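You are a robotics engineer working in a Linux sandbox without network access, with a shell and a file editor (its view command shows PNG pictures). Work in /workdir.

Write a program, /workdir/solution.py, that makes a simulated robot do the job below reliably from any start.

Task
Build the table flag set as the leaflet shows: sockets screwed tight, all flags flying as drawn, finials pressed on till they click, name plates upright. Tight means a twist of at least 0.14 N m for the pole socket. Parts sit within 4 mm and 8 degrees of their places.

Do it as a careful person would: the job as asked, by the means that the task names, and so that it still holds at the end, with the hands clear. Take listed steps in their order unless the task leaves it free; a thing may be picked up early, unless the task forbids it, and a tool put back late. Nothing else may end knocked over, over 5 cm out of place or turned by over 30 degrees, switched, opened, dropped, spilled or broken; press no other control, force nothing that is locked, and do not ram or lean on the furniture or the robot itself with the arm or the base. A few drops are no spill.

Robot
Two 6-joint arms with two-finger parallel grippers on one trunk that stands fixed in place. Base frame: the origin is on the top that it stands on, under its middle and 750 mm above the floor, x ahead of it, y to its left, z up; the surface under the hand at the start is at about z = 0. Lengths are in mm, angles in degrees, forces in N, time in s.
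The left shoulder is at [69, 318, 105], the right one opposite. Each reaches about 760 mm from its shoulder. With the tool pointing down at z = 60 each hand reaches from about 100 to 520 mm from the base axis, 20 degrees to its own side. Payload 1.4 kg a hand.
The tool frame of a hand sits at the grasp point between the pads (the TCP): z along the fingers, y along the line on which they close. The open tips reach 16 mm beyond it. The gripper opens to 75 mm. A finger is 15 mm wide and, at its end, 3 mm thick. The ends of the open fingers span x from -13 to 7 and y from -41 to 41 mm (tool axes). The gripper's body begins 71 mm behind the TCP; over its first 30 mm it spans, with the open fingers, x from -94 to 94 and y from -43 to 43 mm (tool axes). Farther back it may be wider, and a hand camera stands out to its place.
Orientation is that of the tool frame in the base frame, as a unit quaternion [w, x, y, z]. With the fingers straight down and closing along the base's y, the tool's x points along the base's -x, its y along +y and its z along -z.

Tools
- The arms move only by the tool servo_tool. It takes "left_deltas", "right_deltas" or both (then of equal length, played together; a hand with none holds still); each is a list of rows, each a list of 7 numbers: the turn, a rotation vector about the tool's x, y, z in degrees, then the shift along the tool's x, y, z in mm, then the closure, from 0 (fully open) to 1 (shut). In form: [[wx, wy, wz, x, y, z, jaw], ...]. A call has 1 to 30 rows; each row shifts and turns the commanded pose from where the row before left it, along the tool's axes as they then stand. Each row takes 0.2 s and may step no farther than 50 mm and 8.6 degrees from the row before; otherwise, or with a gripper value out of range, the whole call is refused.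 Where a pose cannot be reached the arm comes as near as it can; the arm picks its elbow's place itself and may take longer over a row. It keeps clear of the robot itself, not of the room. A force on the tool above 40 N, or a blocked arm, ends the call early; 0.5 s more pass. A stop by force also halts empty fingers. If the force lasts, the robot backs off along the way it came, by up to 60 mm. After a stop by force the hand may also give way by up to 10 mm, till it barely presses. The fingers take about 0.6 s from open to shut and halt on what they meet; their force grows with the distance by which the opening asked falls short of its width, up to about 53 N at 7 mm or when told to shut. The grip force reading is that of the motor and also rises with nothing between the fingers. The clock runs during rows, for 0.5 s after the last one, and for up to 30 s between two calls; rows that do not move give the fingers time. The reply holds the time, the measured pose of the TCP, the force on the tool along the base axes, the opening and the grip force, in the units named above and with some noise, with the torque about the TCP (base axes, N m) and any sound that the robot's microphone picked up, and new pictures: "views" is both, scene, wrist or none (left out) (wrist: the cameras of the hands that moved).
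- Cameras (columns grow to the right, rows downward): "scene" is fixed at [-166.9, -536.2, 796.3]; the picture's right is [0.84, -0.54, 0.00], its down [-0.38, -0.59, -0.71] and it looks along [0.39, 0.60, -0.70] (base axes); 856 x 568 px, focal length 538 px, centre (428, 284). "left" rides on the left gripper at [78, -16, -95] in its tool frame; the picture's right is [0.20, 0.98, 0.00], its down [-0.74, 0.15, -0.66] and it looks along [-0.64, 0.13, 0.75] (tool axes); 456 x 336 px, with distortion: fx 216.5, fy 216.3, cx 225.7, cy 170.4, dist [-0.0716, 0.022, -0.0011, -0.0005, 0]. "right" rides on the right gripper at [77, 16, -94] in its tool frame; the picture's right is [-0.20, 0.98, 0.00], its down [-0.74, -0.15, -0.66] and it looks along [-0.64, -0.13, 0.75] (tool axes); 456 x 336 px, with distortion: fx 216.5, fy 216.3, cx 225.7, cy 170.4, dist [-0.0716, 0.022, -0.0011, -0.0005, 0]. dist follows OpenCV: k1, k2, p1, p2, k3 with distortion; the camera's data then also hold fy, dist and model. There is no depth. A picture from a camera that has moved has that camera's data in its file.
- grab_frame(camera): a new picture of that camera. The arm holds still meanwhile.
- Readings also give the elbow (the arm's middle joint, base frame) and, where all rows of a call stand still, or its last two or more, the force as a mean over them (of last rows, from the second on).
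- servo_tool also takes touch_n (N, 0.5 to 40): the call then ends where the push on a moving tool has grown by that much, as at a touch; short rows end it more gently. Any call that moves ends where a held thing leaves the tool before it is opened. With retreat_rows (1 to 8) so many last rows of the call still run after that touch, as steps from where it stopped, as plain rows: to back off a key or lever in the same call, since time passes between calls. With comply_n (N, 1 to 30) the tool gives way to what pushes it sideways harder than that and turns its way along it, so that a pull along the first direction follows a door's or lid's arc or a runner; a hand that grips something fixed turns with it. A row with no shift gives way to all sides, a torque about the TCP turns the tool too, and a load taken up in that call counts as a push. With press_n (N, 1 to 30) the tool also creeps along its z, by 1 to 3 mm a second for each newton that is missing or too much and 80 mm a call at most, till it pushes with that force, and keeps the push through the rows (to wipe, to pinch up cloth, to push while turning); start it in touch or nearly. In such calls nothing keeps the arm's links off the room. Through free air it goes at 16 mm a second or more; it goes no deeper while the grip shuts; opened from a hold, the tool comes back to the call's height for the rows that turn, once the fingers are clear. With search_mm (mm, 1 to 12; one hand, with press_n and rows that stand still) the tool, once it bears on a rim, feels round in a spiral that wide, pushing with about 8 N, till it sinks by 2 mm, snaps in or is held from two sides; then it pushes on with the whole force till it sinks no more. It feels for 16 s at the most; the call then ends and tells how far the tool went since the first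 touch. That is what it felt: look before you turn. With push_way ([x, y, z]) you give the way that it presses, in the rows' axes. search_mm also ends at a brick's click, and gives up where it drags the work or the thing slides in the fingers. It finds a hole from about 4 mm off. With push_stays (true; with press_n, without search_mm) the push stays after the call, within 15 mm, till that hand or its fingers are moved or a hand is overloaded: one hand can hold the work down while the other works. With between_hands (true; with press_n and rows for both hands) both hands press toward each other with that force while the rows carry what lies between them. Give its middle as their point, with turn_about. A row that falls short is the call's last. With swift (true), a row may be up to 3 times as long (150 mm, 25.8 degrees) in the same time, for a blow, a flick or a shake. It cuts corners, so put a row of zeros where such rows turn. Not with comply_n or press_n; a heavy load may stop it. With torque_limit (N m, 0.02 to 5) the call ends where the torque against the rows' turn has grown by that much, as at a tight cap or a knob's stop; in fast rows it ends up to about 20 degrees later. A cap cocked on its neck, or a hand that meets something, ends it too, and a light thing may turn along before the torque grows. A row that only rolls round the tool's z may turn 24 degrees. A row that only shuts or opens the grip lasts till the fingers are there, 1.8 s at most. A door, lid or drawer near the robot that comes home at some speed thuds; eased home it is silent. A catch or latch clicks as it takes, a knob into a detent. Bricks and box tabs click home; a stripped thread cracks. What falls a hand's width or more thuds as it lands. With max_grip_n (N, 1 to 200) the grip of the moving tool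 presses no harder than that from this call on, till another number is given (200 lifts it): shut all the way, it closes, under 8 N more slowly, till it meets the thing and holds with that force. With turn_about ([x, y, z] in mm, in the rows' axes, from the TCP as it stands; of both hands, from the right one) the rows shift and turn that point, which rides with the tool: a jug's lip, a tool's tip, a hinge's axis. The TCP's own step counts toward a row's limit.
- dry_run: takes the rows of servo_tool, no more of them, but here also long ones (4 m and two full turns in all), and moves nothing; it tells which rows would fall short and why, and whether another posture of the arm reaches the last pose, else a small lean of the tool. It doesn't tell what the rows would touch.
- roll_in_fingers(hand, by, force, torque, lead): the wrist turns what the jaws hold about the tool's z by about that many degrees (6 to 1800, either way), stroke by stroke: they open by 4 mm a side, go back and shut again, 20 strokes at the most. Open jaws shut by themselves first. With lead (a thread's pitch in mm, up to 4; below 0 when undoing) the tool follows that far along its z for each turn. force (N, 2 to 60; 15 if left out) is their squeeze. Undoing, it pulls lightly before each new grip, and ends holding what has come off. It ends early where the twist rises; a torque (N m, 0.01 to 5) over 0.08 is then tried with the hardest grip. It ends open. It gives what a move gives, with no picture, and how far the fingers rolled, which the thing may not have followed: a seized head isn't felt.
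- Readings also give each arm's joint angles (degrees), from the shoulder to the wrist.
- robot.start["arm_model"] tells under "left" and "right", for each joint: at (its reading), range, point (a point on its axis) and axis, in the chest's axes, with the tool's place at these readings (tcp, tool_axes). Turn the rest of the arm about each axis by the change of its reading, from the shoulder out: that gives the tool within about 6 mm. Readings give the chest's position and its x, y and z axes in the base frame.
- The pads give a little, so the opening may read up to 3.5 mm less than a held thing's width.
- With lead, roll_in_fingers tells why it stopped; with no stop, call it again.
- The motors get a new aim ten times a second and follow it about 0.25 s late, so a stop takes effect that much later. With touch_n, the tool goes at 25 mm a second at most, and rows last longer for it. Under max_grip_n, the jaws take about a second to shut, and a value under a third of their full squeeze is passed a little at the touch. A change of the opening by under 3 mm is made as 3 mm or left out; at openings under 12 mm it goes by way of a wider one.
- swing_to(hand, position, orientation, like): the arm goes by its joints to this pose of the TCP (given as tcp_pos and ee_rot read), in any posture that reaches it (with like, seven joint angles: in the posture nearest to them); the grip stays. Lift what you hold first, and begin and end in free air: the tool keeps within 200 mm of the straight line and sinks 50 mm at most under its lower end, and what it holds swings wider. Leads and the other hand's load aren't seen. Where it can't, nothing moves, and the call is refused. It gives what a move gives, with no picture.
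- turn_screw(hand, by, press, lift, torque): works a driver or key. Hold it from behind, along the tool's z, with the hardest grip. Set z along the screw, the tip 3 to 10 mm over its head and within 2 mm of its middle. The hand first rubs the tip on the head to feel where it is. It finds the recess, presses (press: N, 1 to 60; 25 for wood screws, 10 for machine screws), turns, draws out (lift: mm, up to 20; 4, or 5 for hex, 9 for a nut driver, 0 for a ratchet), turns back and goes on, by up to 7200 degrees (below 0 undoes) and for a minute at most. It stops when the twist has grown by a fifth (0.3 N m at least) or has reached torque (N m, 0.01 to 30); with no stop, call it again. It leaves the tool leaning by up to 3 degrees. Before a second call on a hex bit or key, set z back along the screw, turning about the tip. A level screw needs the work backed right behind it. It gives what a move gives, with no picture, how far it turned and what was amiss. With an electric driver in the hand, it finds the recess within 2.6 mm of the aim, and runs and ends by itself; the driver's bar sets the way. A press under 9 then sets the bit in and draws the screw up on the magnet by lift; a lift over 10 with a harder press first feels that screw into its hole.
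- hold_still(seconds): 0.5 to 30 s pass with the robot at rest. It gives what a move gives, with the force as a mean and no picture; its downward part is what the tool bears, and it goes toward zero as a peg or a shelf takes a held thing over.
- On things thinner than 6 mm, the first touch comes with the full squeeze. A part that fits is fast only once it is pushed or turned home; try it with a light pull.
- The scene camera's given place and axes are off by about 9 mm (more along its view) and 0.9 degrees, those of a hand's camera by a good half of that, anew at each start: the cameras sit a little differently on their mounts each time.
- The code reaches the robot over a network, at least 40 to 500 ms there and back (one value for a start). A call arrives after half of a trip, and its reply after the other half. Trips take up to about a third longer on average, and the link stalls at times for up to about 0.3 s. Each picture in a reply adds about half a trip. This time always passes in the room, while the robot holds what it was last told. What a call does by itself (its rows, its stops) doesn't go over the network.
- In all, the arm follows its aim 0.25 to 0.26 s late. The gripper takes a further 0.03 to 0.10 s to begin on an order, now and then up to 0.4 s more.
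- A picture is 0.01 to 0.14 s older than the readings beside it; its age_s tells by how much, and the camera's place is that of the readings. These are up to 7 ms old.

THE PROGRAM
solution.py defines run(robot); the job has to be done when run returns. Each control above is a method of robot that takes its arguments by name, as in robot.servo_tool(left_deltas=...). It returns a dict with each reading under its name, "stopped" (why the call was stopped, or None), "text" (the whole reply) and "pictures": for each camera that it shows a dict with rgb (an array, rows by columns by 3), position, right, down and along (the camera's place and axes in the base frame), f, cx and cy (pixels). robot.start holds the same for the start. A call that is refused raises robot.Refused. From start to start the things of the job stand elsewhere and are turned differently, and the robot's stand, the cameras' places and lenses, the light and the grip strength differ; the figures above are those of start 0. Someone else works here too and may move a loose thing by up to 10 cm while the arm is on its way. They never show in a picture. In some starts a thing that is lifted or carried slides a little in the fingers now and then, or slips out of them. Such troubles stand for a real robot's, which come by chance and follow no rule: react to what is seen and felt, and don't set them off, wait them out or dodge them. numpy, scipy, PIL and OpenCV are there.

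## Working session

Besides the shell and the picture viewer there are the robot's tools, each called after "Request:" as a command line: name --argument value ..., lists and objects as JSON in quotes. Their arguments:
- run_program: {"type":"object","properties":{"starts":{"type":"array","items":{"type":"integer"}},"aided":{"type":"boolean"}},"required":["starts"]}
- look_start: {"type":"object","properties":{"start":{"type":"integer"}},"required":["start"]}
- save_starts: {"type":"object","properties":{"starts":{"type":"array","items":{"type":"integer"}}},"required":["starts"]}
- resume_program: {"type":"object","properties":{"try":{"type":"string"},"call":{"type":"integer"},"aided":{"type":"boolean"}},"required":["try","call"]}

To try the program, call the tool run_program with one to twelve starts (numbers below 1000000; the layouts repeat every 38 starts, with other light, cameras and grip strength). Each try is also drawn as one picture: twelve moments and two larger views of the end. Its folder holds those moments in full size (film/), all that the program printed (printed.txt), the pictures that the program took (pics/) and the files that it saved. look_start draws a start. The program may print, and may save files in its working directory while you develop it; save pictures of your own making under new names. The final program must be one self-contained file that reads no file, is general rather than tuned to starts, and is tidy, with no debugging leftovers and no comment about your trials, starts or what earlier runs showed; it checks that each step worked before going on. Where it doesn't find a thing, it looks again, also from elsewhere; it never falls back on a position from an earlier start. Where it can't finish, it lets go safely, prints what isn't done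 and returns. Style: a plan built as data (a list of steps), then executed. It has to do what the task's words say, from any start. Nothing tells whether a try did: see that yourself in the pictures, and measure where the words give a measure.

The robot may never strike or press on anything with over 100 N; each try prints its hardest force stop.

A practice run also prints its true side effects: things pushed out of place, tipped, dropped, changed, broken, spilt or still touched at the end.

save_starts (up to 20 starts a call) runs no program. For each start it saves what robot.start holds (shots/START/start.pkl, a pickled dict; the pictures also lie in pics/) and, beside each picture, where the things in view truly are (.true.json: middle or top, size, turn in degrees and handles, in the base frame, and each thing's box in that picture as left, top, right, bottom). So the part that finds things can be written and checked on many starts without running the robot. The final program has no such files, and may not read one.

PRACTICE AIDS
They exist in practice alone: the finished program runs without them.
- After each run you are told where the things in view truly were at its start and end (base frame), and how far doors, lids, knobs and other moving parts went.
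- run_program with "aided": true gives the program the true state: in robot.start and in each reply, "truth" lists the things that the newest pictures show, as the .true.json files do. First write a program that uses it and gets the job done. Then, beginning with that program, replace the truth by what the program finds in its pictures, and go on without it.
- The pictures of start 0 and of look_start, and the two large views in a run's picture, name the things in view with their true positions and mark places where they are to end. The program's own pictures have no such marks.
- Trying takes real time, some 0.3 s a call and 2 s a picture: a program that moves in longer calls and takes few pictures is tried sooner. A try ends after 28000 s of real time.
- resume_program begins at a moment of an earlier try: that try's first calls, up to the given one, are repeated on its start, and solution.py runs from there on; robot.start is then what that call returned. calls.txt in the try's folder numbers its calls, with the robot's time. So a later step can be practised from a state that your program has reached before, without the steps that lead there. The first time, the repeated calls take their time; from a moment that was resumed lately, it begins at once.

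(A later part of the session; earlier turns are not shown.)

```bash
cd /workdir && cat x8.py && cat x3.py && cat x7.py
```

```text
# prying experiment on the tangle layouts
def wedged_area(poses, other):
    cloth, relative = np.column_stack(grid(np.arange(8, 91, 2), [0], np.arange(3, 58, 2))), inverse(other.pose) @ poses
    return 4 * sum((FLAGS[0].solids[0].distance(carry(T, cloth)) < 0).sum(-1) for T in (relative, inverse(relative)))

def best_pry(cell, one, two):
    sleeves = [obstacle("sleeve", flag.kind.solids[:1], flag.pose) for flag in (one, two)]
    rest = [t for t in cell.others() if t.distance(one.middle()[None])[0] < 200]
    found, steps = [], np.arange(0, 42)
    for h1, h2, aside in itertools.product((6, 18, 30, 42, 54), (0, 10, 20, 30, 40, 50, 60), (0, -8, 8)):
        p, q = one.at(0, 0, h1), two.at(0, 0, h2)
        way = unit((q - p) * (1, 1, 0)); yaw = np.degrees(np.arctan2(-way[X], way[Y]))
        for tilt in (0, 14, -14, 28, -28):
            tool = shift(*(p + q)[:2] / 2, 45) @ turn(Z, yaw) @ shift(aside) @ turn(Y, 180 + tilt) @ shift(z=-TIP)
            sunk = shift(z=-np.arange(0, 45, 0.5)) @ tool
            tips = SHUT_FINGERS[SHUT_FINGERS[:, Z] > -15]
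            tool = sunk[max(np.cumprod(gap_to_things(moved_balls(sunk, tips), rest) > 0.5).sum() - 1, 0)]
            reach, square = [], []
            for sign, sleeve in zip((-1, 1), sleeves):
                balls = moved_balls(tool @ shift(y=sign * steps), tips[sign * tips[:, Y] > 0])
                gaps = (sleeve.distance(balls[..., :3].reshape(-1, 3)).reshape(balls.shape[:2]) - balls[..., 3]).min(1)
                k = np.argmax(gaps < 0)
                if k < 2 or gap_to_things(balls[:k - 1], rest).min() < -0.7: break
                reach.append(k); square.append(gaps[k - 1] - gaps[k])
            if len(reach) < 2 or min(square) < 0.75: continue
            stroke = 74 - sum(reach)
            left = wedged_area(pose(position=np.outer((0.5, 1), stroke * way)) @ two.pose, one).mean()
            cost = left / 40 + 25 * (2 - sum(square)) - stroke / 5 + abs(tilt) / 14
            found.append((cost, tool @ shift(y=(reach[1] - reach[0]) / 2), sum(reach), stroke, square))
    choices = []
    for cost, tool, gap, stroke, square in sorted(found, key=lambda f: f[0])[:60]:
        for arm, flip in itertools.product(cell.free_arms(), (0, 180)):
            t = (tool @ turn(Z, flip))[None]
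            extra = reach_costs(arm, t, POKE_RISE)[0]
            if np.isfinite(extra):
                extra += max(room_costs(cell.space(arm, work_hand(arm, w), cell.all(*FLAGS)), t, POKE_RISE)[0] for w in (max(gap - 16, 0), gap))
            if np.isfinite(extra): choices.append((cost + extra, arm, t[0], gap, stroke, square))
    return min(choices, key=lambda c: c[0], default=None)

def pry_experiment(cell):
    flags = cell.all(*FLAGS)
    for count in range(4):
        for flag in flags:
            if stuck_to(flag, flags, -3) or count: locate(cell, flag)
        pairs = [(a, b) for a, b in itertools.combinations(flags, 2) if stuck_to(a, [b], 1)]
        print('EXP areas', [(a.kind.name, b.kind.name, wedged_area(a.pose, b)) for a, b in pairs], 'call', cell.robot.n)
        best = min(filter(None, (best_pry(cell, a, b) for a, b in pairs[count % max(len(pairs), 1):][:1])), key=lambda c: c[0], default=None)
        if not best: print('EXP no pry'); return
        cost, arm, tool, gap, stroke, square = best
        print('EXP pry', cost, arm.name, gap, stroke, square, 180 - lean(tool))
        cell.go(arm, arm.postures(shift(z=POKE_RISE) @ tool), max(gap - 16, 0)); arm.look()
        arm.line_up(shift(z=14) @ tool, -UP, 1.5, 2); arm.glide(shift(z=-2) @ tool, 4); push(arm, 5)
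        print('EXP down', offset(arm.tool, tool), arm.force); arm.look()
        for w in (gap + 2, gap + 5, gap + 8, 75, 75, 75, 75, 75):
            arm.opening = min(w, 75); arm.drive([arm.aim] * (4 if w < 75 else 25), max_grip_n=200)
            print(f'EXP open {w} width {arm.width} grip {arm.reply[arm.name + "_grasp_force"]}', offset(arm.tool, tool), arm.force, arm.reply['stopped'], arm.heard)
        arm.look()
        for k in range(3):
            arm.drive(np.concatenate([arm.aim + 1.5 * SHAKE] * 4))
            print(f'EXP shaken width {arm.width}', offset(arm.tool, tool), arm.force)
        arm.look(); arm.set_opening(max(arm.width - 14, 0)); arm.glide(shift(z=POKE_RISE + 10) @ arm.tool, 8); arm.look()
N=int(os.getcwd().split('start')[-1]) if 'start' in os.getcwd() else 0
if N % 38 in (18,22,36):
    LAST_STAGE=2; untangle_flags=pry_experiment; CAP_TROUBLES=2
_attempt=attempt
STATE=[]; LAST_STAGE=99
class Abort(BaseException): pass
CAP_CLOCK,CAP_TROUBLES=4800,14
def attempt(robot,text,action,*a):
    cell=CELL[0]; steps=STATE[0]; step=next((s for s in steps if s.text==text),None)
    if step:
        if cell.robot.n: checkpoint(cell,0,text,[(s.text,s.troubles,s.done) for s in steps])
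        if cell.robot.last['clock']-STATE[1]>CAP_CLOCK or sum(s.troubles for s in steps)-STATE[2]>=CAP_TROUBLES: raise Abort
        print('##',text,step.troubles)
    def f(*a):
        try: action(*a)
        except Trouble: print('TROUBLE at call',cell.robot.n,[l for l in cell.robot.last['text'].split('\n') if l.startswith(('heard','stop'))]); raise
        except Exception: print('TROUBLE CRASH'); traceback.print_exc(file=sys.stdout); raise Trouble('crash')
        finally: sys.stdout.flush()
    return _attempt(robot,text,f,*a)
def run(robot):
    real=sys.stdout; sys.stdout=open('out.txt','w')
    cell,i,state=begin(robot); steps=make_plan()
    for t,n,d in state or ():
        for s in steps:
            if s.text==t: s.troubles,s.done=n,d
    STATE.extend([steps,robot.start['clock'],sum(s.troubles for s in steps)])
    steps[:]=[s for s in steps if s.stage<=LAST_STAGE]
    try: carry_out(cell,steps); print('##','end'); clear_hands(cell)
    except Abort: print('## aborted')
    left=open_steps(cell,steps); print('the flag set is built' if not left else 'not done')
    finish(cell); sys.stdout.close(); sys.stdout=real
    print(len(left),'left;',sum(s.troubles for s in steps),'troubles')
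# experiments by start number, on top of the whole job
N=int(os.getcwd().split('start')[-1]) if 'start' in os.getcwd() else 0
if N in (86,87):
    _level=level_plate; SPOILT=set()
    def level_plate(arm,level,end,slide):
        if arm.held.kind.name not in SPOILT:
            SPOILT.add(arm.held.kind.name); print('EXP short slide'); _level(arm,level,end,-8); return True
        return _level(arm,level,end,slide)
if N==88:
    CAP_CLOCK=6500; _place=place_pole; TURNED=[]
    def place_pole(cell,k):
        if k==2 and not TURNED:
            p=cell.loose(POLE)[0]; p.pose=p.pose@END_FOR_END; p.has_lain=True; TURNED.append(p); print('EXP pole believed reversed')
        return _place(cell,k)
```

```bash
cd /workdir && cat src/l_handling.py
```

```text
# ---------------------------------------------------------------- finding a part again

def look_round(cell, point, distance, count, views=(), **options):
    """The given views of a point and so many more, each from another side."""
    views = list(views)
    for _ in range(count):
        views.append(cell.look_at(point, distance, apart_from=views, **options))
    return views


def alike(one, other, kind):
    """Whether two poses of a kind of thing are about the same."""
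    axis = [kind.middle, kind.middle + (0, 0, 15), kind.middle + (15 * (kind.size[X] > kind.size[Y] + 1), 0, 0)]
    return length(carry(one, axis) - carry(other, axis)).max() < 6


def carrier(cell, thing):
    """The board that a thing stands or lies on, if any."""
    feet = carry(thing.pose, thing.kind.corners)
    return next((board for board in cell.all(POLE_BOARD, FLAG_BOARD) if board is not thing and board.distance(feet).min() < 3), None)


def in_rack(cell, plate, views):
    """A name plate fitted as it may stand in its rack, level or with one end up on the rim; then set upright, as the pads will set it."""
    level, others = cell.all(FLAG_BOARD)[0].pose @ shift(*RACKS[PLATES.index(plate.kind)], BOARD_TOP), cell.others(plate)
    stances = [(0, 0), *itertools.product((-6, 6), (-7, 0, 7))]
    fits = [fit_thing(plate.kind, level @ shift(z=0.78 * abs(dip)) @ turn(Y, dip) @ turn(X, leaning), views, others, (3, 3, 0.3, 0.3, 0.3, 2))
            for dip, leaning in stances]
    best, (_, leaning) = max(zip(fits, stances), key=lambda choice: np.nan_to_num(choice[0].support) + 0.12 * (choice[0] is fits[0]))
    best.pose = best.pose @ shift(z=10) @ turn(X, -leaning) @ shift(z=-10)
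    return best


def locate(cell, thing):
    """Finds a thing afresh from near, and gives the views. If it is not where it was, the hands look ever farther round."""
    kind, others, board = thing.kind, cell.others(thing), carrier(cell, thing)
    for _ in range(3):
        spot, views, reach = thing.middle(), [], 10 + 0.4 * kind.size.max()
        for count in (2, 1, 1):
            views = look_round(cell, spot, 150 + 0.4 * kind.size.max(), count, views, skip=[thing])
            known = in_rack(cell, thing, views) if kind in PLATES and board and board.kind is FLAG_BOARD else None
            if known is None or lean(thing.pose) > 30 and not known.support > 0.8:
                known = fit_thing(kind, thing.pose, views, others)
            racked = kind in (POLE, *PLATES) and known.support > 0.6
            found = [known] + ([] if racked else search(kind, views, spot - reach, spot + reach, others))
            if not any(seen.support > 0.75 for seen in found):
                found += second_opinions(max(found, key=Thing.merit), views, others)
            best = max(found, key=lambda seen: seen.merit() + 0.06 * (seen is known))
            print(f"    {kind.name} scores {best.score:.2f} {best.support:.2f} (known {known.score:.2f} {known.support:.2f}), {length(best.middle() - spot):.1f} mm from where it was, lean {lean(best.pose):.0f}")
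            if best.score < 0.2 or best.support > 0.7 and (len(views) > 2 or best.score > SURE and alike(best.pose, thing.pose, kind)):
                break
        board_moved = board and not known.support > 0.75 and not in_place(cell, board, views, spot)
        needed = 0.8 if kind is POLE and lean(best.pose) > 45 and not alike(best.pose, thing.pose, kind) else 0.6
        if (best.score > 0.6 * SURE and kind.colours or best.support > needed) and length(best.middle() - spot) < 2 * reach and not board_moved:
            reversed_pole = kind is POLE and best.pose[:3, Z] @ thing.pose[:3, Z] < -0.5
            thing.pose, thing.score = best.pose @ (END_FOR_END if reversed_pole else np.eye(4)), best.score
            thing.has_lain |= 45 < lean(thing.pose) < 135
            if kind is FLAGS[0]:
                thing.pose = stars_up(thing, [view.without(cell.all(*FLAGS[1:])) for view in views])
            if kind in PLATES and lean(thing.pose) > 30:
                thing.pose = lettering_up(thing, views)
            return views
        print(f"the {kind.name} is not where it was")
        if board_moved or board and not kind.colours:
            find_again(cell, board)
            board = None
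            continue
        cell.views = look_round(cell, spot, 290, 2)
        found = search(kind, cell.views + views, spot - 170, spot + 170, others)
        if not found or found[0].score < 0.6 * SURE:
            cell.things = others
            try:
                found = find_for_sure(cell, kind, 1, *TABLE)
            finally:
                cell.things = others + [thing]
        thing.pose, cell.views = found[0].pose, []
    raise Trouble(f"the {kind.name} doesn't show clearly")


def move_along(cell, stand, to):
    """Sets the base or a board to a new pose, with all that is on it."""
    change = twist(untwist(to @ inverse(stand.pose)))
    load = cell.mounted.values() if stand is cell.base else [thing for thing in cell.loose(*PARTS) if carrier(cell, thing) is stand]
    for thing in (stand, *load):
        thing.pose = change @ thing.pose


def find_again(cell, stand):
    """Looks for the base or a board that has been moved; a board is taken to have turned the least that its outline allows."""
    known = stand.pose
    try:
        locate(cell, stand)
    finally:
        found, stand.pose = stand.pose, known
    half_turn = 180 * (stand is not cell.base and abs(wrap(heading(found) - heading(known))) > 90)
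    move_along(cell, stand, found @ turn(Z, half_turn))


def sight_stand(cell, stand, views, point):
    """The base or a board as the views show it near a point."""
    def fitted(aside):
        return fit_thing(stand.kind, shift(*stand.pose[:2, 3]) @ turn(Z, heading(stand.pose)) @ shift(*aside), views, cell.others(stand),
                         (3, 3, 0.8, 0.15, 0.15, 0.6), (6, 4, 3, 2), carry(inverse(stand.pose), [point])[0])

    seen = fitted((0, 0))
    if seen.support < 0.75:
        other = max(map(fitted, ((-7, 0), (7, 0), (-15, 0), (15, 0), (0, -7), (0, 7))), key=lambda seen: np.nan_to_num(seen.support))
        seen = other if other.support > seen.support + 0.1 else seen
    print(f"    {stand.kind.name} seen {seen.score:.2f} {seen.support:.2f}", carry(seen.pose @ inverse(stand.pose), [point])[0] - point, offset(seen.pose, stand.pose)[3:])
    return seen


def in_place(cell, stand, views, point):
    seen = sight_stand(cell, stand, views, point)
    return seen.support > 0.5 and length(carry(seen.pose @ inverse(stand.pose), [point])[0] - point) < 6


def confirm(cell, thing, view, views):
    """Checks in a new view that a thing is still where the older views showed it, and refines its pose."""
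    slack, others = (1.5, 1.5, 1.5, 3, 3, 3), cell.others(thing)
    seen = fit_thing(thing.kind, thing.pose, [view], others, slack, (4, 3, 2))
    before = thing.pose
    if seen.support < (0.3 if cell.troubles else 0.42) and seen.score < 0.8 * min(thing.score, SURE):
        raise Trouble(f"the {thing.kind.name} has moved ({seen.score:.2f} {seen.support:.2f})")
    thing.pose = fit_thing(thing.kind, thing.pose, [view, *views], others, slack, (3, 2, 2)).pose
    print(f"    confirmed {seen.score:.2f} {seen.support:.2f}", offset(thing.pose, before))


# ---------------------------------------------------------------- taking and setting down

def gripping(arm):
    return max(arm.grips.width - (4.5 if arm.grips.width > 6 else 2.6), 0.25) < arm.width < arm.grips.width + 2.5


def check_grip(arm):
    """Looks how the held thing sits between the pads, and gives the picture."""
    view, thing = arm.look().moved(np.eye(4), 0.05), arm.held
    if arm.width < min(arm.grips.width / 5, 1.5):
        arm.held, thing.pose = None, shift(z=12 - thing.middle()[Z]) @ thing.pose
        raise Trouble(f"the {thing.kind.name} is not between the fingers")
    if thing.kind is not POLE:  # the camera looks along a pole, and can't tell how it leans
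        fit_grasp(arm, [view])
    return view


def likely_turns(kind, start, views, angles):
    """The two turns of a pose about its own z, well apart, that go best with the colours in the views."""
    poses = start @ turn(Z, angles)
    scores = agreement(kind, poses, views)
    return [poses[scores.argmax()], poses[np.where(np.abs(wrap(angles - angles[scores.argmax()])) > 14, scores, -9).argmax()]]


def fit_grasp(arm, views):
    """Sets the held thing to where the views show it, and tells how well they do."""
    kind, before, rolls = arm.held.kind, inverse(arm.grasp), arm.grips.rolls
    frame = turn(Y, -np.degrees(np.arctan2(before[X, Z], before[Z, Z])))  # y along the closing line, z along the part
    pivot = carry(arm.grasp, [(-2, 0, 7)])[0] * (not rolls, not rolls, 1)
    views = [view.moved(frame @ inverse(arm.tool), view.sway) for view in views]

    def fitted(start, prior, loose=1.0, aside=np.zeros(6)):
        slack = np.array((1.2 * loose, 0.4, 1.2 * loose, 1, 2.5 * loose, 5 if rolls else 1))
        start = nudge(start @ shift(*pivot), aside) @ shift(*-pivot)
        return fit_outline(kind.drawn, start, views, slack, reaches=(4, 3, 2, 2), prior=prior, pivot=pivot)

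    starts = [frame @ before]
    if rolls:
        starts += likely_turns(kind, starts[0], views, np.arange(-60, 61, 3))
    prior = frame @ inverse(arm.taken)
    fits = [fitted(start, prior @ turn(Z, rolls * heading(inverse(prior) @ start))) for start in starts]
    best = max(fits, key=lambda fit: fit.support * ramp(fit.count, 0, fits[0].count + 1) + 0.03 * (fit is fits[0]))
    start = best.pose
    if best.support < 0.75:
        slides = np.concatenate([np.column_stack(grid((-4, 0, 4), [0], (-8, -4, 0, 4, 8), [0], (-10, 0, 10), [0])),
                                 np.column_stack(grid((-3, 3), [0], (-3, 3), [0], range(30, 331, 25) if kind in (SOCKET, FINIAL) else (-28, 28), [0]))])
        slid = max((fitted(start, None, 2, slide) for slide in slides), key=lambda fit: fit.support * min(fit.count / max(best.count, 1), 1))
        if slid.support > best.support + 0.12:
            print(f"the {kind.name} has slid in the fingers ({best.support:.2f})")
            best, arm.taken = slid, inverse(slid.pose) @ frame
    print(f"    in hand: width {arm.width:.1f} support {best.support:.2f} n {best.count}", offset(best.pose @ shift(*pivot), frame @ before @ shift(*pivot)), best.spread)
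    arm.grasp = twist(untwist(inverse(best.pose) @ frame))
    arm.held.pose = arm.tool @ inverse(arm.grasp)
    return best.support


def side_views(cell, arm, earlier):
    """Pictures of the held part's foot from the other hand, placed by where they show this hand.

    One is enough if the last of the earlier views looks at the foot from the side, too."""
    part, views = arm.held, []
    foot, hand = part.pose[:3, 3], gripper_pieces(arm.tool, arm.width)
    solids = [Solid(carry(T, solid.corners), solid.colour) for solid, T in hand + [(solid, part.pose) for solid in part.kind.drawn]]
    slanting = earlier[-1].shows([foot - 10 * UP]) > 0.5 and unit(earlier[-1].camera[:3, 3] - foot)[Z] < 0.8
    cell.busy = arm
    try:
        for _ in range(3):
            view = cell.look_at(foot, 165, skip=[part], square_to=foot - (earlier + views)[-1].camera[:3, 3], elevation=25)
            fit = fit_outline(solids, best_shift(solids, np.eye(4), [view], 10), [view], (3, 3, 3, 0.05, 0.05, 0.05), reaches=(4, 3, 2), pivot=foot)
            print(f"    side view {fit.support:.2f} n {fit.count}", fit.pose[:3, 3], "way", unit(view.camera[:3, 3] - foot))
            views += [view.moved(inverse(fit.pose), 0.4).behind(arm)] * (fit.support > 0.4)
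            if len(views) + slanting >= 2:
                break
    except Trouble as trouble:
        print(trouble)
    try:
        cell.park(cell.other(arm))
    finally:
        cell.busy = None
    return views


def close_on(arm, thing, grips, grasp):
    """Shuts the fingers on a thing that lies about as planned between them; the pads bring it into their middle."""
    arm.set_opening(0, max_grip_n=grips.force)
    arm.grips = grips
    if not gripping(arm):
        width = arm.width
        arm.set_opening(grips.opening)
        raise Trouble(f"the fingers missed the {thing.kind.name} and shut to {width:.0f} mm")
    arm.held, arm.riders, arm.grasp = thing, {}, grasp @ twist(untwist(inverse(thing.pose @ grasp) @ arm.tool) * (1, 0, 1, 0, 1, 0))
    arm.taken = arm.grasp


def let_go(arm):
    arm.held = None
    arm.set_opening(arm.grips.opening)


def withdraw(arm, by=APPROACH):
    """Draws the hand back along its fingers, as far as its joints allow."""
    tools = arm.tool @ shift(z=np.linspace(0, -by, 9))
    arm.glide(tools[np.cumprod(arm.leeway(arm.solve(tools[1:])) > 0).sum()], 8)


def take_hold(arm, thing, move):
    """Goes the last stretch to a thing, and shuts the fingers on it."""
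    tool = thing.pose @ move.grasp
    arm.glide(tool @ shift(z=-19), 8)
    arm.line_up(tool @ shift(z=-10), tool[:3, Z], 1.1)
    arm.glide(tool @ shift(z=move.grips.press), 4)
    print("    pick miss", offset(arm.tool, tool))
    if length(offset(arm.tool, tool)[3:]) > 2.2 or length(offset(arm.tool, tool)[:3]) > 9:
        raise Trouble(f"the hand doesn't get square to the {thing.kind.name}")
    close_on(arm, thing, move.grips, move.grasp)


def pick(cell, thing, move, views, rise):
    """Takes a thing and lifts it; if its board comes up with it, both are set back."""
    arm, board = move.arm, carrier(cell, thing)
    thing.missed += (thing.pose @ move.grasp,)
    cell.go(arm, arm.solve(thing.pose @ move.grasp @ shift(z=-APPROACH)), move.grips.opening)
    view = arm.look()
    confirm(cell, thing, view, views)
    before = board and sight_stand(cell, board, [view], thing.middle())
    take_hold(arm, thing, move)
    taken = arm.tool
    arm.glide(shift(z=rise) @ taken, 8)
    view = check_grip(arm)
    if before and before.support > 0.6:
        after = sight_stand(cell, board, [view], taken[:3, 3])
        if after.support < 0.6 * before.support:
            arm.glide(taken, 4)
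            let_go(arm)
            cell.lost.add(board)
            raise Trouble(f"the {thing.kind.name} sticks in its {board.kind.name}")
        dragged = after.pose @ inverse(before.pose)
        if after.support > 0.6 and length((dragged @ taken - taken)[:2, 3]) > 3.5:
            move_along(cell, board, dragged @ board.pose)
    thing.missed = thing.missed[:-1]


def set_down(cell, move, rise):
    arm = move.arm
    cell.go(arm, arm.solve(shift(z=rise) @ move.goal @ arm.grasp))
    check_grip(arm)
    tool = move.goal @ arm.grasp
    arm.glide(shift(z=14) @ tool, 8)
    arm.line_up(shift(z=5) @ tool, -UP, 1.5, 2)
    arm.glide(tool, 3)
    print("    set down miss", offset(arm.tool, tool))
    thing = arm.held
    let_go(arm)
    thing.pose = move.resting
    withdraw(arm)


# ---------------------------------------------------------------- pushing with a fingertip

POKES = np.array([turn(Z, towards) @ turn(Y, 180 - tilt) @ turn(Z, roll)
< truncated lines 291-299 >
...res, SHUT_FINGERS)
    sunk = -dip - (tips[..., 2] - tips[..., 3]).min(-1)
    tips[..., 2] += sunk[:, None]
    dipped = np.sqrt(np.maximum(tips[..., 3] ** 2 - np.maximum(tips[..., 2], 0) ** 2, 0))
    along, ahead = faces[:, :3, X], faces[:, :3, Y]
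    reach = np.where(dipped[..., None] > 0, tips[..., :3] @ ahead.T + dipped[..., None], -np.inf).max(1) + 0.6
    middle = np.average(tips[..., :3], 1, np.broadcast_to(dipped[..., None], tips[..., :3].shape)) @ along.T
    return pose(postures[:, None, :3, :3], faces[:, :3, 3] - middle[..., None] * along - reach[..., None] * ahead + sunk[:, None, None] * UP)


def best_poke(space, paths, most):
    """The cost and the posture of the best of these paths of the tool; only the so many that are easiest to reach are looked at."""
    costs = (180 - lean(paths[:, 0])) / 25 + reach_costs(space.arm, paths.reshape(-1, 4, 4), POKE_RISE).reshape(paths.shape[:2]).max(1)
    paths, costs = cheap_first(paths, costs, most)
    for tools in np.swapaxes(paths, 0, 1):
        free = np.isfinite(costs)
        costs[free] += room_costs(space, tools[free], POKE_RISE) / paths.shape[1]
    return (costs.min(), pose(paths[costs.argmin(), 0, :3, :3])) if len(costs) else (np.inf, None)


def poke(arm, tools):
    """Comes down to the first pose of a path, pushes along it, and leaves upward."""
    arm.glide(tools[0], 6)
    arm.follow(arm.postures(tools[1:]))
    print("    pushed", offset(arm.tool, tools[-1]))
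    arm.glide(shift(*(6 * unit(tools[-2, :3, 3] - tools[-1, :3, 3]) + 2 * UP)) @ arm.tool, 4)
    arm.glide(shift(z=POKE_RISE) @ arm.tool, 8)
    withdraw(arm, 22)


def best_shove(cell, errand):
    """An arm, a path of its tool and the way that a lying thing then goes, for a push to where it is easier to take."""
    thing, others, choices = errand.thing, cell.others(errand.thing), []
    body = carry(thing.pose, thing.kind.solids[0].corners)
    middle, top, height = body.mean(0), body[:, Z].max(), np.ptp(body[:, Z])
    points = np.pad(np.concatenate([thing.kind.corners, thing.kind.balls[:, :3]]), ((0, 0), (0, 1)))
    for face in turn(Z, np.arange(0, 360, 20)):
        way = face[:3, Y]
        slides = pose(position=np.outer(np.linspace(0, SHOVE, 8), way))
        gaps = gap_to_things(moved_balls(shift(z=3) @ slides @ thing.pose, points), others)
        if gaps.min() < min(gaps[0], 1) - 0.7:
            continue
        behind, found = ((middle - body) @ way).max(), []
        faces = shift(*middle[:2], top) @ face @ shift(y=np.array([-behind - 4, SHOVE - height / 2]))
        for dip, arm in itertools.product((height - 3.5, height - 7, height - 10.5), cell.free_arms()):
            if dip > 1.5 and not any(np.isfinite(cost) for cost, *_ in found if dip < height - 4):
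                paths = touching_poses(faces, POKES, dip)
                tips = moved_balls(paths, SHUT_FINGERS)
                paths = paths[(gap_to_things(tips, others).min(1) > 1.5) & (gap_to_things(tips[:, 0], [thing]) > 1)]
                found.append((*best_poke(cell.space(arm, work_hand(arm, 0), [thing]), paths, 300), dip, arm) if len(paths) else (np.inf,))
        cost, *best = min(found, key=lambda choice: choice[0], default=(np.inf,))
        if np.isfinite(cost):
            posture, dip, arm = best
            shoved = Thing(thing.kind, slides[-1] @ thing.pose)
            room = min(other.distance(shoved.middle()[None] + 20 * UP)[0] for other in others if other.kind not in (SOCKET, FINIAL))
            cost += min([14] + [costs.min() for *_, costs in holds(cell, errand, shoved)]) - min(room, 70) / 12 + (height - dip) / 4 + cell.rng.random()
            first, last = touching_poses(faces, posture[None], dip)[0]
            choices.append((cost, arm, nudge(first, offset(last, first) * np.r_[0, eased(14)][:, None]), slides[-1]))
            print("      shove", heading(face, Y), cost, arm.name, dip, room)
    return min(choices, key=lambda choice: choice[0])[1:] if choices else None


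def shove(cell, errand, views):
    """Pushes a thing that no hand gets round to where there is more room; tells whether a finger got to it."""
    thing, choice = errand.thing, best_shove(cell, errand)
    if not choice:
        return False
    (arm, tools, slide), before = choice, thing.middle()
    print("    shove", arm.name, before, slide[:3, 3], 180 - lean(tools[0]))
    cell.go(arm, arm.postures(shift(z=POKE_RISE) @ tools[0]), 0)
    confirm(cell, thing, arm.look(), views)
    tools = shift(*thing.middle() - before) @ tools
    arm.line_up(shift(z=14) @ tools[0], -UP, 1.5, 2)
    thing.pose, thing.missed = slide @ thing.pose, ()
    poke(arm, tools)
    return True


# ---------------------------------------------------------------- getting a part into the right grip

@dataclass
class Errand:
    """A thing that is to get to a goal.

    move(arm, grips, grasps, costs) gives the cheapest Move there, or None. rests are the ways to leave the thing
    on the table between two grips, from the last to the first: its pose, and the leans at which it may be let go."""
    thing: Thing
    grips: tuple
    rise: float
    move: callable
    rests: tuple = ()


LIFT, LOW_LIFT = 35.0, 20.0
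LYING_LEANS = (0, -11, 10, -22, 20)


def holds(cell, errand, thing):
    """The ways in which the thing is held or could be taken, as (arm, grips, grasps, costs)."""
    arm = cell.holder(thing)
    if arm:
        return [(arm, arm.grips, arm.grasp[None], np.zeros(1))]
    rise = errand.rise if thing is errand.thing else LIFT
    options = [(arm, grips, *pick_options(cell, arm, thing, grips, rise, [errand.thing])) for arm in cell.arms for grips in errand.grips]
    return [option for option in options if len(option[2])]


def free_spots(cell, thing):
    """Places on the bare table for a thing, far apart, those with most room and nearest to the base first."""
    room = np.min([other.distance(cell.bare + 5 * UP) for other in cell.others(thing)], 0) - min(thing.kind.size.max() / 2, 50)
    worth = np.minimum(room, 55) - 0.06 * length(cell.bare - cell.base.middle()) - 0.12 * np.abs(cell.bare[:, X] - 290)
    worth[room < 10] = -np.inf
    while np.isfinite(worth.max()):
        spot = cell.bare[worth.argmax()]
        worth[length(cell.bare - spot) < 70] = -np.inf
        yield spot


def resting_moves(cell, thing, options, rest, leans, drop=0.5):
    """Moves that leave a thing on the table in a certain way, at one free spot after the other."""
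    is_round = abs(thing.kind.size[X] - thing.kind.size[Y]) < 1
    upright = is_round and lean(rest) < 10
    spins = np.arange(0, 360, 15) if is_round and not upright and cell.holder(thing) else [0]
    riders = cell.holder(thing).riders if cell.holder(thing) else {}
    corners = np.concatenate([thing.kind.corners] + [carry(at, rider.kind.corners) for rider, at in riders.items()])
    for spot in itertools.islice(free_spots(cell, thing), 8):
        for yaws in np.split(np.arange(0, 360, 15), 1 if upright else 4):
            yaw, tilt, spin = grid(yaws, leans, spins)
            goals = shift(*spot) @ turn(Z, yaw) @ turn(Y, tilt) @ rest @ turn(Z, spin)
            goals[:, 2, 3] += drop - carry(goals, corners)[..., 2].min(1)
            free = gap_to_things(moved_balls(shift(z=12) @ goals, thing.kind.balls), cell.others(thing)) > 9
            move = cheapest(cheapest_move(cell, arm, thing, grips, grasps, costs, goals[free], (tilt[free] / 12) ** 2, LIFT)
                            for arm, grips, grasps, costs in options)
            if move:
                move.resting = shift(*spot) @ turn(Z, yaw[np.abs(goals - move.goal).sum((1, 2)).argmin()]) @ rest
                yield move


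def next_move(cell, errand, thing, stops):
    """The first move of a cheap way to the goal with at most so many stops on the table, at the cost of the whole way."""
    options = holds(cell, errand, thing)
    found = [cheapest(errand.move(*option) for option in options)]
    for later, (rest, leans) in enumerate(errand.rests[:stops] if options else ()):
        if any(found):
            break
        for move in itertools.islice(resting_moves(cell, errand.thing, options, rest, leans), 8):
            onward = next_move(cell, errand, Thing(thing.kind, move.resting), later)
            if onward:
                move.cost += onward.cost + 3
                found.append(move)
            if len(found) > (3 if thing is errand.thing else 1):
                break
    return cheapest(found)


def easiest(cell, errands):
    """Of the errands for parts that are all alike, the one whose part is in hand, or else the one that costs least."""
    def cost(errand):
        move = next_move(cell, errand, errand.thing, len(errand.rests))
        return (move.cost if move else 50) + 6 * errand.thing.tries

    errands = [errand for errand in errands if cell.holder(errand.thing)] or errands
    return min(errands, key=cost) if len(errands) > 1 else errands[0]


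def any_grip(arm, grips, grasps, costs):
    """The move of an errand that has no goal but to get the thing into a hand."""
    return Move(costs.min(), arm, grips, grasps[costs.argmin()], np.eye(4)) if len(costs) else None


def best_meeting(cell, giver, errand, away):
    """A posture in which an arm holds out a thing that it carries, and the other arm's move with it, which begins with a shift away."""
    thing, taker, count, found = errand.thing, cell.other(giver), 4000, []
    carried, tools = giver.load()[thing], pose(Rotation.random(count, cell.rng).as_matrix())
    tools[:, :3, 3] = cell.rng.uniform((200, -60, 140), (380, 60, 280), (count, 3)) - tools[:, :3, :3] @ carry(carried, [thing.kind.middle])[0]
    tools, costs = cheap_first(tools, reach_costs(giver, tools, 0) + 2 * giver.side * tools[:, Y, Z] + 2 * cell.rng.random(count), 300)
    for tool, cost in list(zip(*cheap_first(tools, np.where(cell.space(giver).clearance(giver.solve(tools)) > 20, costs, np.inf), 80))):
        for grips in errand.grips:
            space = cell.space(taker, gripper_balls(taker.side, grips.opening), [thing], giver.solve(tool))
            takes = tool @ carried @ np.array([grips.tools, shift(*away) @ grips.tools])
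            free, costs = cheap_first(np.arange(len(grips.tools)), grips.costs + reach_costs(taker, takes[0], 0) + reach_costs(taker, takes[1], 0), 100)
            for some in takes:
                free, costs = cheap_first(free, costs + room_costs(space, some[free], 0), 100)
            move = errand.move(taker, grips, grips.tools[free], cost + costs)
            found += [(giver.solve(tool), move)] * bool(move)
        if len(found) > 20:
            break
    if not found:
        raise Trouble(f"both hands don't get to the {thing.kind.name}")
    return min(found, key=lambda meeting: meeting[1].cost)


def meet(cell, giver, errand, away=(0, 0, 0)):
    """Has the other hand grip a thing that one hand carries; that one is then busy holding it still."""
    thing, (posture, move) = errand.thing, best_meeting(cell, giver, errand, away)
    print("    meet", giver.name, move.cost, move.grips.width, move.grasp[:3, 3])
    cell.go(giver, posture)
    check_grip(giver)
    cell.busy, taker = giver, move.arm
    views = [cell.look_at(thing.middle(), 190, skip=[thing], elevation=35)]
    views.append(cell.look_at(thing.middle(), 190, skip=[thing], apart_from=views, elevation=35))
    cell.go(taker, taker.postures(thing.pose @ move.grasp @ shift(z=-APPROACH)), move.grips.opening)
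    views = [view.behind(giver) for view in views + [taker.look()]]
    seen = max((fit_thing(thing.kind, start, views, cell.others(thing), (5, 5, 5, 4, 4, 4))
                for start in (thing.pose, best_shift(thing.kind.drawn, thing.pose, views, 14))), key=lambda seen: seen.score)
    print(f"    offered {seen.score:.2f} {seen.support:.2f}", offset(seen.pose, thing.pose))
    if not seen.support > 0.5:
        raise Trouble(f"the {thing.kind.name} is not where the {giver.name} hand holds it out")
    thing.pose = seen.pose
    take_hold(taker, thing, move)


def hand_over(cell, giver):
    """Of two hands that grip the same load, has the busy one let go and leave."""
    let_go(giver)
    withdraw(giver, 50)
    cell.busy = cell.other(giver)
    cell.park(giver)
    cell.busy = None
    check_grip(cell.other(giver))


def ready_pose(cell, thing):
    """The pose for which grips on a thing are planned: a round part is squared up, and a plate on the base tipped away from the flags."""
    if thing.kind in PLATES and lean(thing.pose) < 25 and cell.base.distance(thing.pose[None, :3, 3])[0] < 5:
        return thing.pose @ turn(X, 5 * np.sign(thing.pose[:3, X] @ cell.base.pose[:3, X]) - np.degrees(thing.pose[Z, Y]))
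    return squared_up(thing.pose) if thing.kind in (SOCKET, FINIAL, POLE) else thing.pose


def fetch(cell, kind, errand_for, k):
    """Gets a part of a kind into a hand, if need be by way of the table, so that it can go to place k; gives that move."""
    for arm in cell.arms:
        if arm.held is not None and arm.held.kind is not kind:
            put_away(cell, arm)
    errand = easiest(cell, [errand_for(cell, thing, k) for thing in cell.loose(kind)])
    thing = errand.thing
    thing.tries += 1
    helps = 0
    for _ in range(12):
        holder = cell.holder(thing)
        if not holder:
            views = locate(cell, thing)
            thing.pose = ready_pose(cell, thing)
        move = next_move(cell, errand, thing, len(errand.rests))
        if (not move or len(thing.missed) > 1) and not holder and helps < 5 and (kind in (SOCKET, FINIAL) or lean(thing.pose) > 45):
            helps += 1
            if shove(cell, errand, views) or lay_down_pole(cell, thing):
                continue
        if not move:
            raise Trouble(f"no way is found to move the {kind.name}")
        print(f"    move: {move.arm.name} cost {move.cost:.1f} w {move.grips.width} grasp at", move.grasp[:3, 3], f"tilt {180 - lean(move.grasp):.0f} goal", move.goal[:3, 3], f"lean {lean(move.goal):.0f}")
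        if not holder:
            pick(cell, thing, move, views, errand.rise)
        elif move.resting is None:
            return move
        else:
            set_down(cell, move, LIFT)
    raise Trouble(f"the {kind.name} can't be got into a fit grip")


def put_away(cell, arm):
    """Leaves what a hand holds on the table: in a way in which it rests, or else as it hangs from the fingers."""
    kind, options = arm.held.kind, [(arm, arm.grips, arm.grasp[None], np.zeros(1))]
    hanging = shift(z=10) @ pose((turn(Y, np.array([120, 240, 150, 210, 180])) @ inverse(arm.grasp))[:, :3, :3]) @ shift(*-kind.middle)
    for drop, rest in (*itertools.product((0.5, 5, 12), kind.rests[:0:-1] if kind is POLE else kind.rests[::-1]), *itertools.product((2, 15, 35), hanging)):
        for move in resting_moves(cell, arm.held, options, rest, LYING_LEANS, drop):
            return set_down(cell, move, LIFT)
    raise Trouble(f"there is no place to leave the {kind.name}")
```

```bash
cd /workdir && cat src/r_plates.py src/s_plan.py src/q_finials.py
```

```text
# ---------------------------------------------------------------- name plates

PLATE_GRIPS = Grips(PLATES[0], 3.8, 18, 45, lambda x, height, tilt, depth: (x / 25) ** 2 + (tilt / 50) ** 2,
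                    (-28, -14, 0, 14, 28), [27], (0, 180), np.arange(-80, 81, 10), [8])
EDGE_GRIPS = Grips(PLATES[0], 34.2, 48, 30, lambda x, height, tilt, depth: np.where(height * tilt > 0, 8, np.inf) + ((abs(height) - 28) / 8) ** 2 + abs(abs(tilt) - 90) / 7 + (depth - 13.6) / 2,
                   [0], both_ways((21, 27, 33)), (0, 180), both_ways(range(76, 105, 7)), (13.6, 14.4, 15.2), shift(z=17.1) @ turn(X, 90) @ turn(Y, 90), press=2.5)
PLATE_SEATED = 22.0
PLATE_END = 45.0
DIP, PROUD = 7.0, 5.3  # degrees: a plate's first corner goes ahead; its other corner rests on the slot's end
LETTERING = 20.2  # the height of its middle line
TIPS_HEIGHT = SLOT_TOP + 10  # where the fingertips are on a plate that stands in its slot
SLIDING = ((0.8, 1, DIP), (1.5, 1, DIP))  # newtons down, share of the push toward the slot's end, dip and yaw
LEVELLING = ((2.5, 0.6, 4), (3, 0.6, 1), (4, 0.4, -1, 2), (4, 0.3, -1, -2), (7, 0, 0))


def plate_errand(cell, plate, k):
    back, half_turn = grid((0, 2, 4), (0, 180))
    goals = seat(cell, SLOTS[k], SLOT_TOP) @ turn(X, back) @ shift(z=PLATE_SEATED - SLOT_TOP) @ turn(Z, half_turn)

    def move(arm, grips, grasps, costs):
        if grips is EDGE_GRIPS:
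            return any_grip(arm, grips, grasps, costs)
        return cheapest_move(cell, arm, plate, grips, grasps, costs, goals, (back / 6) ** 2, LIFT)

    return Errand(plate, (PLATE_GRIPS, EDGE_GRIPS), LIFT, move, [(plate.kind.rests[0], [0])])


def fetch_plate(cell, k):
    """Gets a name plate into a fit grip. One that lies flat is lifted by its edges, and the other hand takes it by its faces."""
    plate = cell.all(PLATES[k])[0]
    errand = plate_errand(cell, plate, k)
    if not next_move(cell, errand, plate, 0):
        fly_flag(cell, 2 * k, 15, 50)  # its cloth may be in the hand's way; the last step swings it home
    move = fetch(cell, plate.kind, plate_errand, k)
    if move.grips is PLATE_GRIPS:
        return move
    meet(cell, move.arm, Errand(plate, [PLATE_GRIPS], 0, lambda *option: errand.move(*option) or any_grip(*option[:3], option[3] + 10)))
    hand_over(cell, move.arm)
    return fetch_plate(cell, k)


def dipped(level, end, along, dip, yaw=0):
    """A plate's level pose, shifted toward one of its ends (1 or -1) and turned round its corner there."""
    return level @ shift(end * (PLATE_END + along)) @ turn(Z, yaw) @ turn(Y, end * dip) @ shift(-end * PLATE_END)


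def level_plate(arm, level, end, force):
    """Slides the dipped corner of the held plate against the slot's end and lets the other one down; tells whether the hand got down."""
    def corner():
        return carry(inverse(level) @ arm.held.pose, [(end * PLATE_END, 0, 0)])[0]

    level = level @ shift(y=corner()[Y])
    push(arm, 0, dipped(level, end, 0, DIP) @ arm.grasp)
    print("    slid", force, corner())
    for stage in SLIDING + LEVELLING:
        down, share, *angles = stage
        if stage in SLIDING + LEVELLING[:1]:
            reached = end * corner()[X] - PLATE_END
        load = share * force * end * level[:3, X] - down * UP
        push(arm, length(load), dipped(level, end, reached, *angles) @ arm.grasp, unit(load), max_grip_n=20)
        print("    pushed to", stage, corner() - (end * PLATE_END, 0, 0), offset(level, arm.held.pose)[3:], arm.width)
    proud = (arm.tool - level @ arm.grasp)[Z, 3]
    push(arm, 0)
    return proud < 3


def lettering(plate, view):
    """How the lettering of a plate runs in a view: its dip toward the plate's x, how much too high it seems, and how clear it is."""
    x, z = np.meshgrid(np.arange(-42, 42.1, 0.5), np.arange(8, 38.1, 0.5))
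    face = np.copysign(2, carry(inverse(plate.pose), [view.camera[:3, 3]])[0, Y])
    pixels = view.pixels(carry(plate.pose, np.dstack([x, np.full_like(x, face), z]).reshape(-1, 3))).reshape(*x.shape, 2)
    light = np.float32(np.log(sample(view.rgb, pixels).mean(-1) + 10))
    ink = cv2.morphologyEx(light, cv2.MORPH_BLACKHAT, np.ones((1, 9))).clip(0, 0.4) * (cv2.erode(sample(view.open, pixels), np.ones((5, 9))) > 250)
    dips, heights = grid(np.arange(-9, 9.1, 0.5), np.arange(15, 29.1, 0.25))
    scores = np.array([(np.interp(np.abs(z - height + np.radians(dip) * x), (3, 7.5, 10, 12), (1, -1, -1, 0)) * ink).mean() for dip, height in zip(dips, heights)])
    return dips[scores.argmax()], heights[scores.argmax()] - LETTERING, 100 * scores.max()


def plate_stance(cell, plate):
    """Reads a plate in its slot from the side. Gives the end that is lower and the sense of its lean (1, -1 or 0 each), or None if it isn't there."""
    point, views, readings = plate.middle(), [], np.zeros((0, 3))
    for _ in range(4):
        views.append(cell.look_at(point, 180, skip=[plate], apart_from=views, along=plate.pose[:3, Y], elevation=33))
        base = sight_stand(cell, cell.base, views[-1:], point)
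        view = views[-1].moved(cell.base.pose @ inverse(base.pose), 0.4) if base.support > 0.6 else views[-1]
        eye, (dip, rise, clearness) = unit(view.camera[:3, 3] - point) @ plate.pose[:3, :3], lettering(plate, view)
        aside = -rise * eye[Y] / max(eye[Z], 0.55 * abs(eye[Y])) * (base.support > 0.6)
        print("    lettering", dip, rise, clearness, "aside", aside, "way", eye, view is views[-1])
        if clearness > 0.6:
            readings = np.vstack([readings, (clearness, dip, aside)])
        if readings[:, 0].sum() > 1.6:
            dip, aside = np.average(readings[:, 1:], 0, readings[:, 0])
            return (np.sign(dip), 0) if abs(dip) > 3.2 else (0, -np.sign(aside) * (abs(aside) > 2.3))
    return None


def stand_plate(cell, k):
    """Stands a name plate in its slot, one corner first. If it then isn't level and upright, it is taken again and set right."""
    if (PLATES[k], k) in cell.mounted:
        return check_seat(cell, PLATES[k], k)
    move = fetch_plate(cell, k)
    arm, plate, level = move.arm, move.arm.held, inverse(cell.base.pose) @ move.goal
    end = np.sign((arm.grasp @ arm.build.camera)[X, 3])
    move.goal = dipped(move.goal, end, -8, DIP)
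    Insertion(cell, move, cell.base, SLOT_TOP - PLATE_SEATED, (5, 1.3), 6).run()
    let_go_at = 0.35 * np.degrees(level[Z, Y])  # the hand leans away from the flags, but a plate that is left so may tip
    for count in range(4):
        got_down = any(level_plate(arm, cell.base.pose @ level, end, force) for force in (1.6 + 0.3 * count, 2.6))
        seated = arm.tool
        push(arm, 0, plate.pose @ turn(X, let_go_at - np.degrees(plate.pose[Z, Y])) @ arm.grasp)
        let_go(arm)
        plate.pose, cell.mounted[plate.kind, k] = seat(cell, SLOTS[k], PLATE_SEATED) @ turn(Z, 180 * (level[X, X] < 0)), plate
        arm.glide(seated @ shift(z=-APPROACH), 8)
        sight_base(cell, [arm.look()], plate.middle())
        seated, stance = inverse(cell.base.pose) @ seated, plate_stance(cell, plate)
        if stance is None and (got_down or count):
            return check_seat(cell, plate.kind, k)
        lower_end, leaning = stance or (end, 0)
        if not lower_end and (not leaning or count > 1):
            return
        del cell.mounted[plate.kind, k]
        tips = moved_balls(seated, SHUT_FINGERS)
        seated = shift(z=TIPS_HEIGHT + 4 * abs(lower_end) - (tips[:, Z] - tips[:, 3]).min()) @ seated
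        cell.go(arm, arm.postures(cell.base.pose @ seated @ shift(z=-APPROACH)), 26)
        sight_base(cell, [arm.look()], plate.middle())
        plate.pose = dipped(cell.base.pose @ level, lower_end, 0, PROUD)
        take_hold(arm, plate, Move(0, arm, PLATE_GRIPS, inverse(plate.pose) @ cell.base.pose @ seated, plate.pose))
        let_go_at, end = let_go_at - 2 * leaning, lower_end or end
    raise Trouble(f"the {plate.kind.name} doesn't go down into its slot")


# ---------------------------------------------------------------- the plan

@dataclass(eq=False)
class Step:
    """One piece of the job, and the kind of part and the place that it is about.

    Stages come in the leaflet's order; within a stage, the order is free."""
    stage: int
    text: str
    action: callable
    kind: Kind = None
    place: int = None
    done: bool = False
    troubles: int = 0


def make_plan():
    places = list(enumerate(("China", "office", "Germany")))
    return [Step(0, "look round", survey),
            Step(1, "find the parts", take_stock),
            Step(2, "pull apart any flags that are stuck together", untangle_flags),
            *(Step(3, f"screw the {name} socket tight", fit_socket, SOCKET, k) for k, name in places),
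            *(Step(4, f"stand the {name} pole in its socket", place_pole, POLE, k) for k, name in places),
            *(Step(5, f"fly the {name} flag", fit_flag, FLAGS[k], k) for k, name in places[::-1]),
            *(Step(6, f"press on the {name} finial", press_finial, FINIAL, k) for k, name in places),
            *(Step(7, f"stand the {kind.name} in its slot", stand_plate, kind, k) for k, kind in enumerate(PLATES)),
            Step(8, "check that all flags still fly as drawn", check_flags)]


MOST_TROUBLES = 6


def attempt(robot, text, action, *arguments):
    """Does something, and tells whether it worked."""
    try:
        action(*arguments)
        return True
    except (Trouble, robot.Refused, ArithmeticError, LookupError, ValueError) as trouble:
        print(f"{text}: {trouble}")
        return False


def back_off(cell, arm):
    """Takes a hand out of its work, the way it came, and sees what it still holds."""
    tight = cell.space(arm).clearance(arm.joints)[0] < 8
    if arm.held is not None and gripping(arm):
        if tight:
            arm.glide(shift(z=np.clip(arm.arrived[2, 3] - arm.tool[2, 3], 12, 100)) @ arm.tool, 4)
    elif tight:
        if arm.held is None and arm.opening == 0 and arm.width > 3:
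            let_go(arm)
        withdraw(arm, 30)
    if arm.held is not None:
        check_grip(arm)


def recover(cell, afresh):
    """Gets ready for another try after trouble; to begin afresh, the hands put down what they hold."""
    cell.busy, cell.zones = None, []
    for arm in cell.arms:
        attempt(cell.robot, "back off", back_off, cell, arm)
    for thing in list(cell.lost):
        seats = [place for place, part in cell.mounted.items() if part is thing]
        attempt(cell.robot, f"find the {thing.kind.name}", *((check_seat, cell, *seats[0]) if seats else (find_again, cell, thing)))
    cell.lost.clear()
    for arm in cell.arms:
        if arm.held is not None and afresh(arm.held):
            attempt(cell.robot, "put the part down", put_away, cell, arm)


def open_steps(cell, steps):
    """The steps still to do, the next one first. A part that has left its seat opens its step again."""
    held = [arm.held.kind for arm in cell.arms if arm.held]
    return sorted((step for step in steps if not step.done or step.kind and (step.kind, step.place) not in cell.mounted),
                  key=lambda step: (step.stage, step.kind not in held, step.troubles))


def carry_out(cell, steps):
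    while (step := next(iter(open_steps(cell, steps)), None)) and step.troubles < MOST_TROUBLES:
        cell.troubles = step.troubles
        step.done = attempt(cell.robot, step.text, step.action, cell, *[step.place] * bool(step.kind))
        if not step.done:
            step.troubles += 1
            recover(cell, lambda part: step.troubles % 2 == 0 and part.kind in (SOCKET, FINIAL, *FLAGS))


def clear_hands(cell):
    recover(cell, lambda part: True)
    for arm in cell.arms:
        attempt(cell.robot, "park", cell.park, arm)


def run(robot):
    cell, steps = Cell(robot), make_plan()
    carry_out(cell, steps)
    clear_hands(cell)
    left = [step.text for step in open_steps(cell, steps)]
    print("not done: " + "; ".join(left) if left else "the flag set is built")


# ---------------------------------------------------------------- finials

FINIAL_GRIPS = Grips(FINIAL, 15.2, 27, 25, lambda x, height, tilt, depth: ((height - 10) / 4) ** 2 + (tilt / 60) ** 2 + ((depth - 7) / 7) ** 2,
                     [0], (7, 9.5, 12), ROUND, np.arange(-135, 136, 7.5), (3, 6, 9.5, 11, 12.5))
FINIAL_END_GRIPS = Grips(FINIAL, 27.5, 40, 10, lambda x, height, tilt, depth: 2 + ((depth - 6) / 7) ** 2,
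                         [0], [0], (0, 180), np.arange(-180, 180, 7.5), (6, 9.5, 12), shift(z=13.75) @ turn(X, 90))
FINIAL_RESTS = ((FINIAL.rests[0], (0, 8, -8, 15, -15)), (FINIAL.rests[1], LYING_LEANS))
FINIAL_SEATED = POLE_TOP - 9
PRESSES = (9, 15, 20, 24, 27, 30, 33)


def lowest_tip(grasps, width):
    """How low the fingers reach beside the part that they hold, in its frame."""
    tips = moved_balls(grasps, gripper_balls(1, width)[:2 * len(FINGER_BALLS)])
    return np.where(length(tips[..., :2]) < width / 2 + 4, tips[..., 2] - tips[..., 3], 99).min(-1)


def leaning_top(cell, k):
    """Where a pole's top is to be expected: the weight of the cloth tips it a little in its socket."""
    return seat(cell, STUDS[k], POLE_TOP) @ shift(x=3.5)


def finial_errand(cell, finial, k):
    goals = all_round(leaning_top(cell, k) @ shift(z=FINIAL_SEATED - POLE_TOP))

    def move(arm, grips, grasps, costs):
        fit = (lean(grasps) > 97) & (lowest_tip(grasps, grips.width) > (-4.8 if arm.held is finial else -2))
        return cheapest_move(cell, arm, finial, grips, grasps[fit], costs[fit], goals, 0, LIFT, force=27)

    return Errand(finial, (FINIAL_GRIPS,), LOW_LIFT, move, FINIAL_RESTS)


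def press_finial(cell, k):
    """Puts a finial on a pole and presses ever harder till it is heard to click. If it doesn't, a pole that has lain is to be turned over."""
    if (FINIAL, k) in cell.mounted:
        return
    move = fetch(cell, FINIAL, finial_errand, k)
    arm, finial = move.arm, move.arm.held
    arm.heard = ""
    Insertion(cell, move, Thing(CLAD_TOP, leaning_top(cell, k)), POLE_TOP - FINIAL_SEATED, (1.2, 1.2), 8).run()
    arm.set_opening(0, max_grip_n=200)
    entered = arm.tool[:3, 3]
    for force in PRESSES:
        if "snap" in arm.heard or length(arm.tool[:3, 3] - entered) > 16:
            break
        push(arm, force)
        print("    press", force, arm.tool[:3, 3] - entered, arm.force, arm.width, arm.heard)
    push(arm, 0)
    if "snap" not in arm.heard:
        if cell.mounted[POLE, k].has_lain:
            pole, _ = cell.mounted.pop((POLE, k)), cell.mounted.pop((FLAGS[k], k))
            pole.pose = pole.pose @ END_FOR_END
        arm.glide(shift(z=20) @ arm.tool, 4)
        raise Trouble("the finial doesn't click")
    arm.settle(arm.solve(pose(arm.tool[:3, :3], entered - 2.5 * UP)))
    let_go(arm)
    finial.pose, cell.mounted[FINIAL, k] = leaning_top(cell, k) @ shift(z=FINIAL_SEATED - POLE_TOP), finial
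    withdraw(arm)
```

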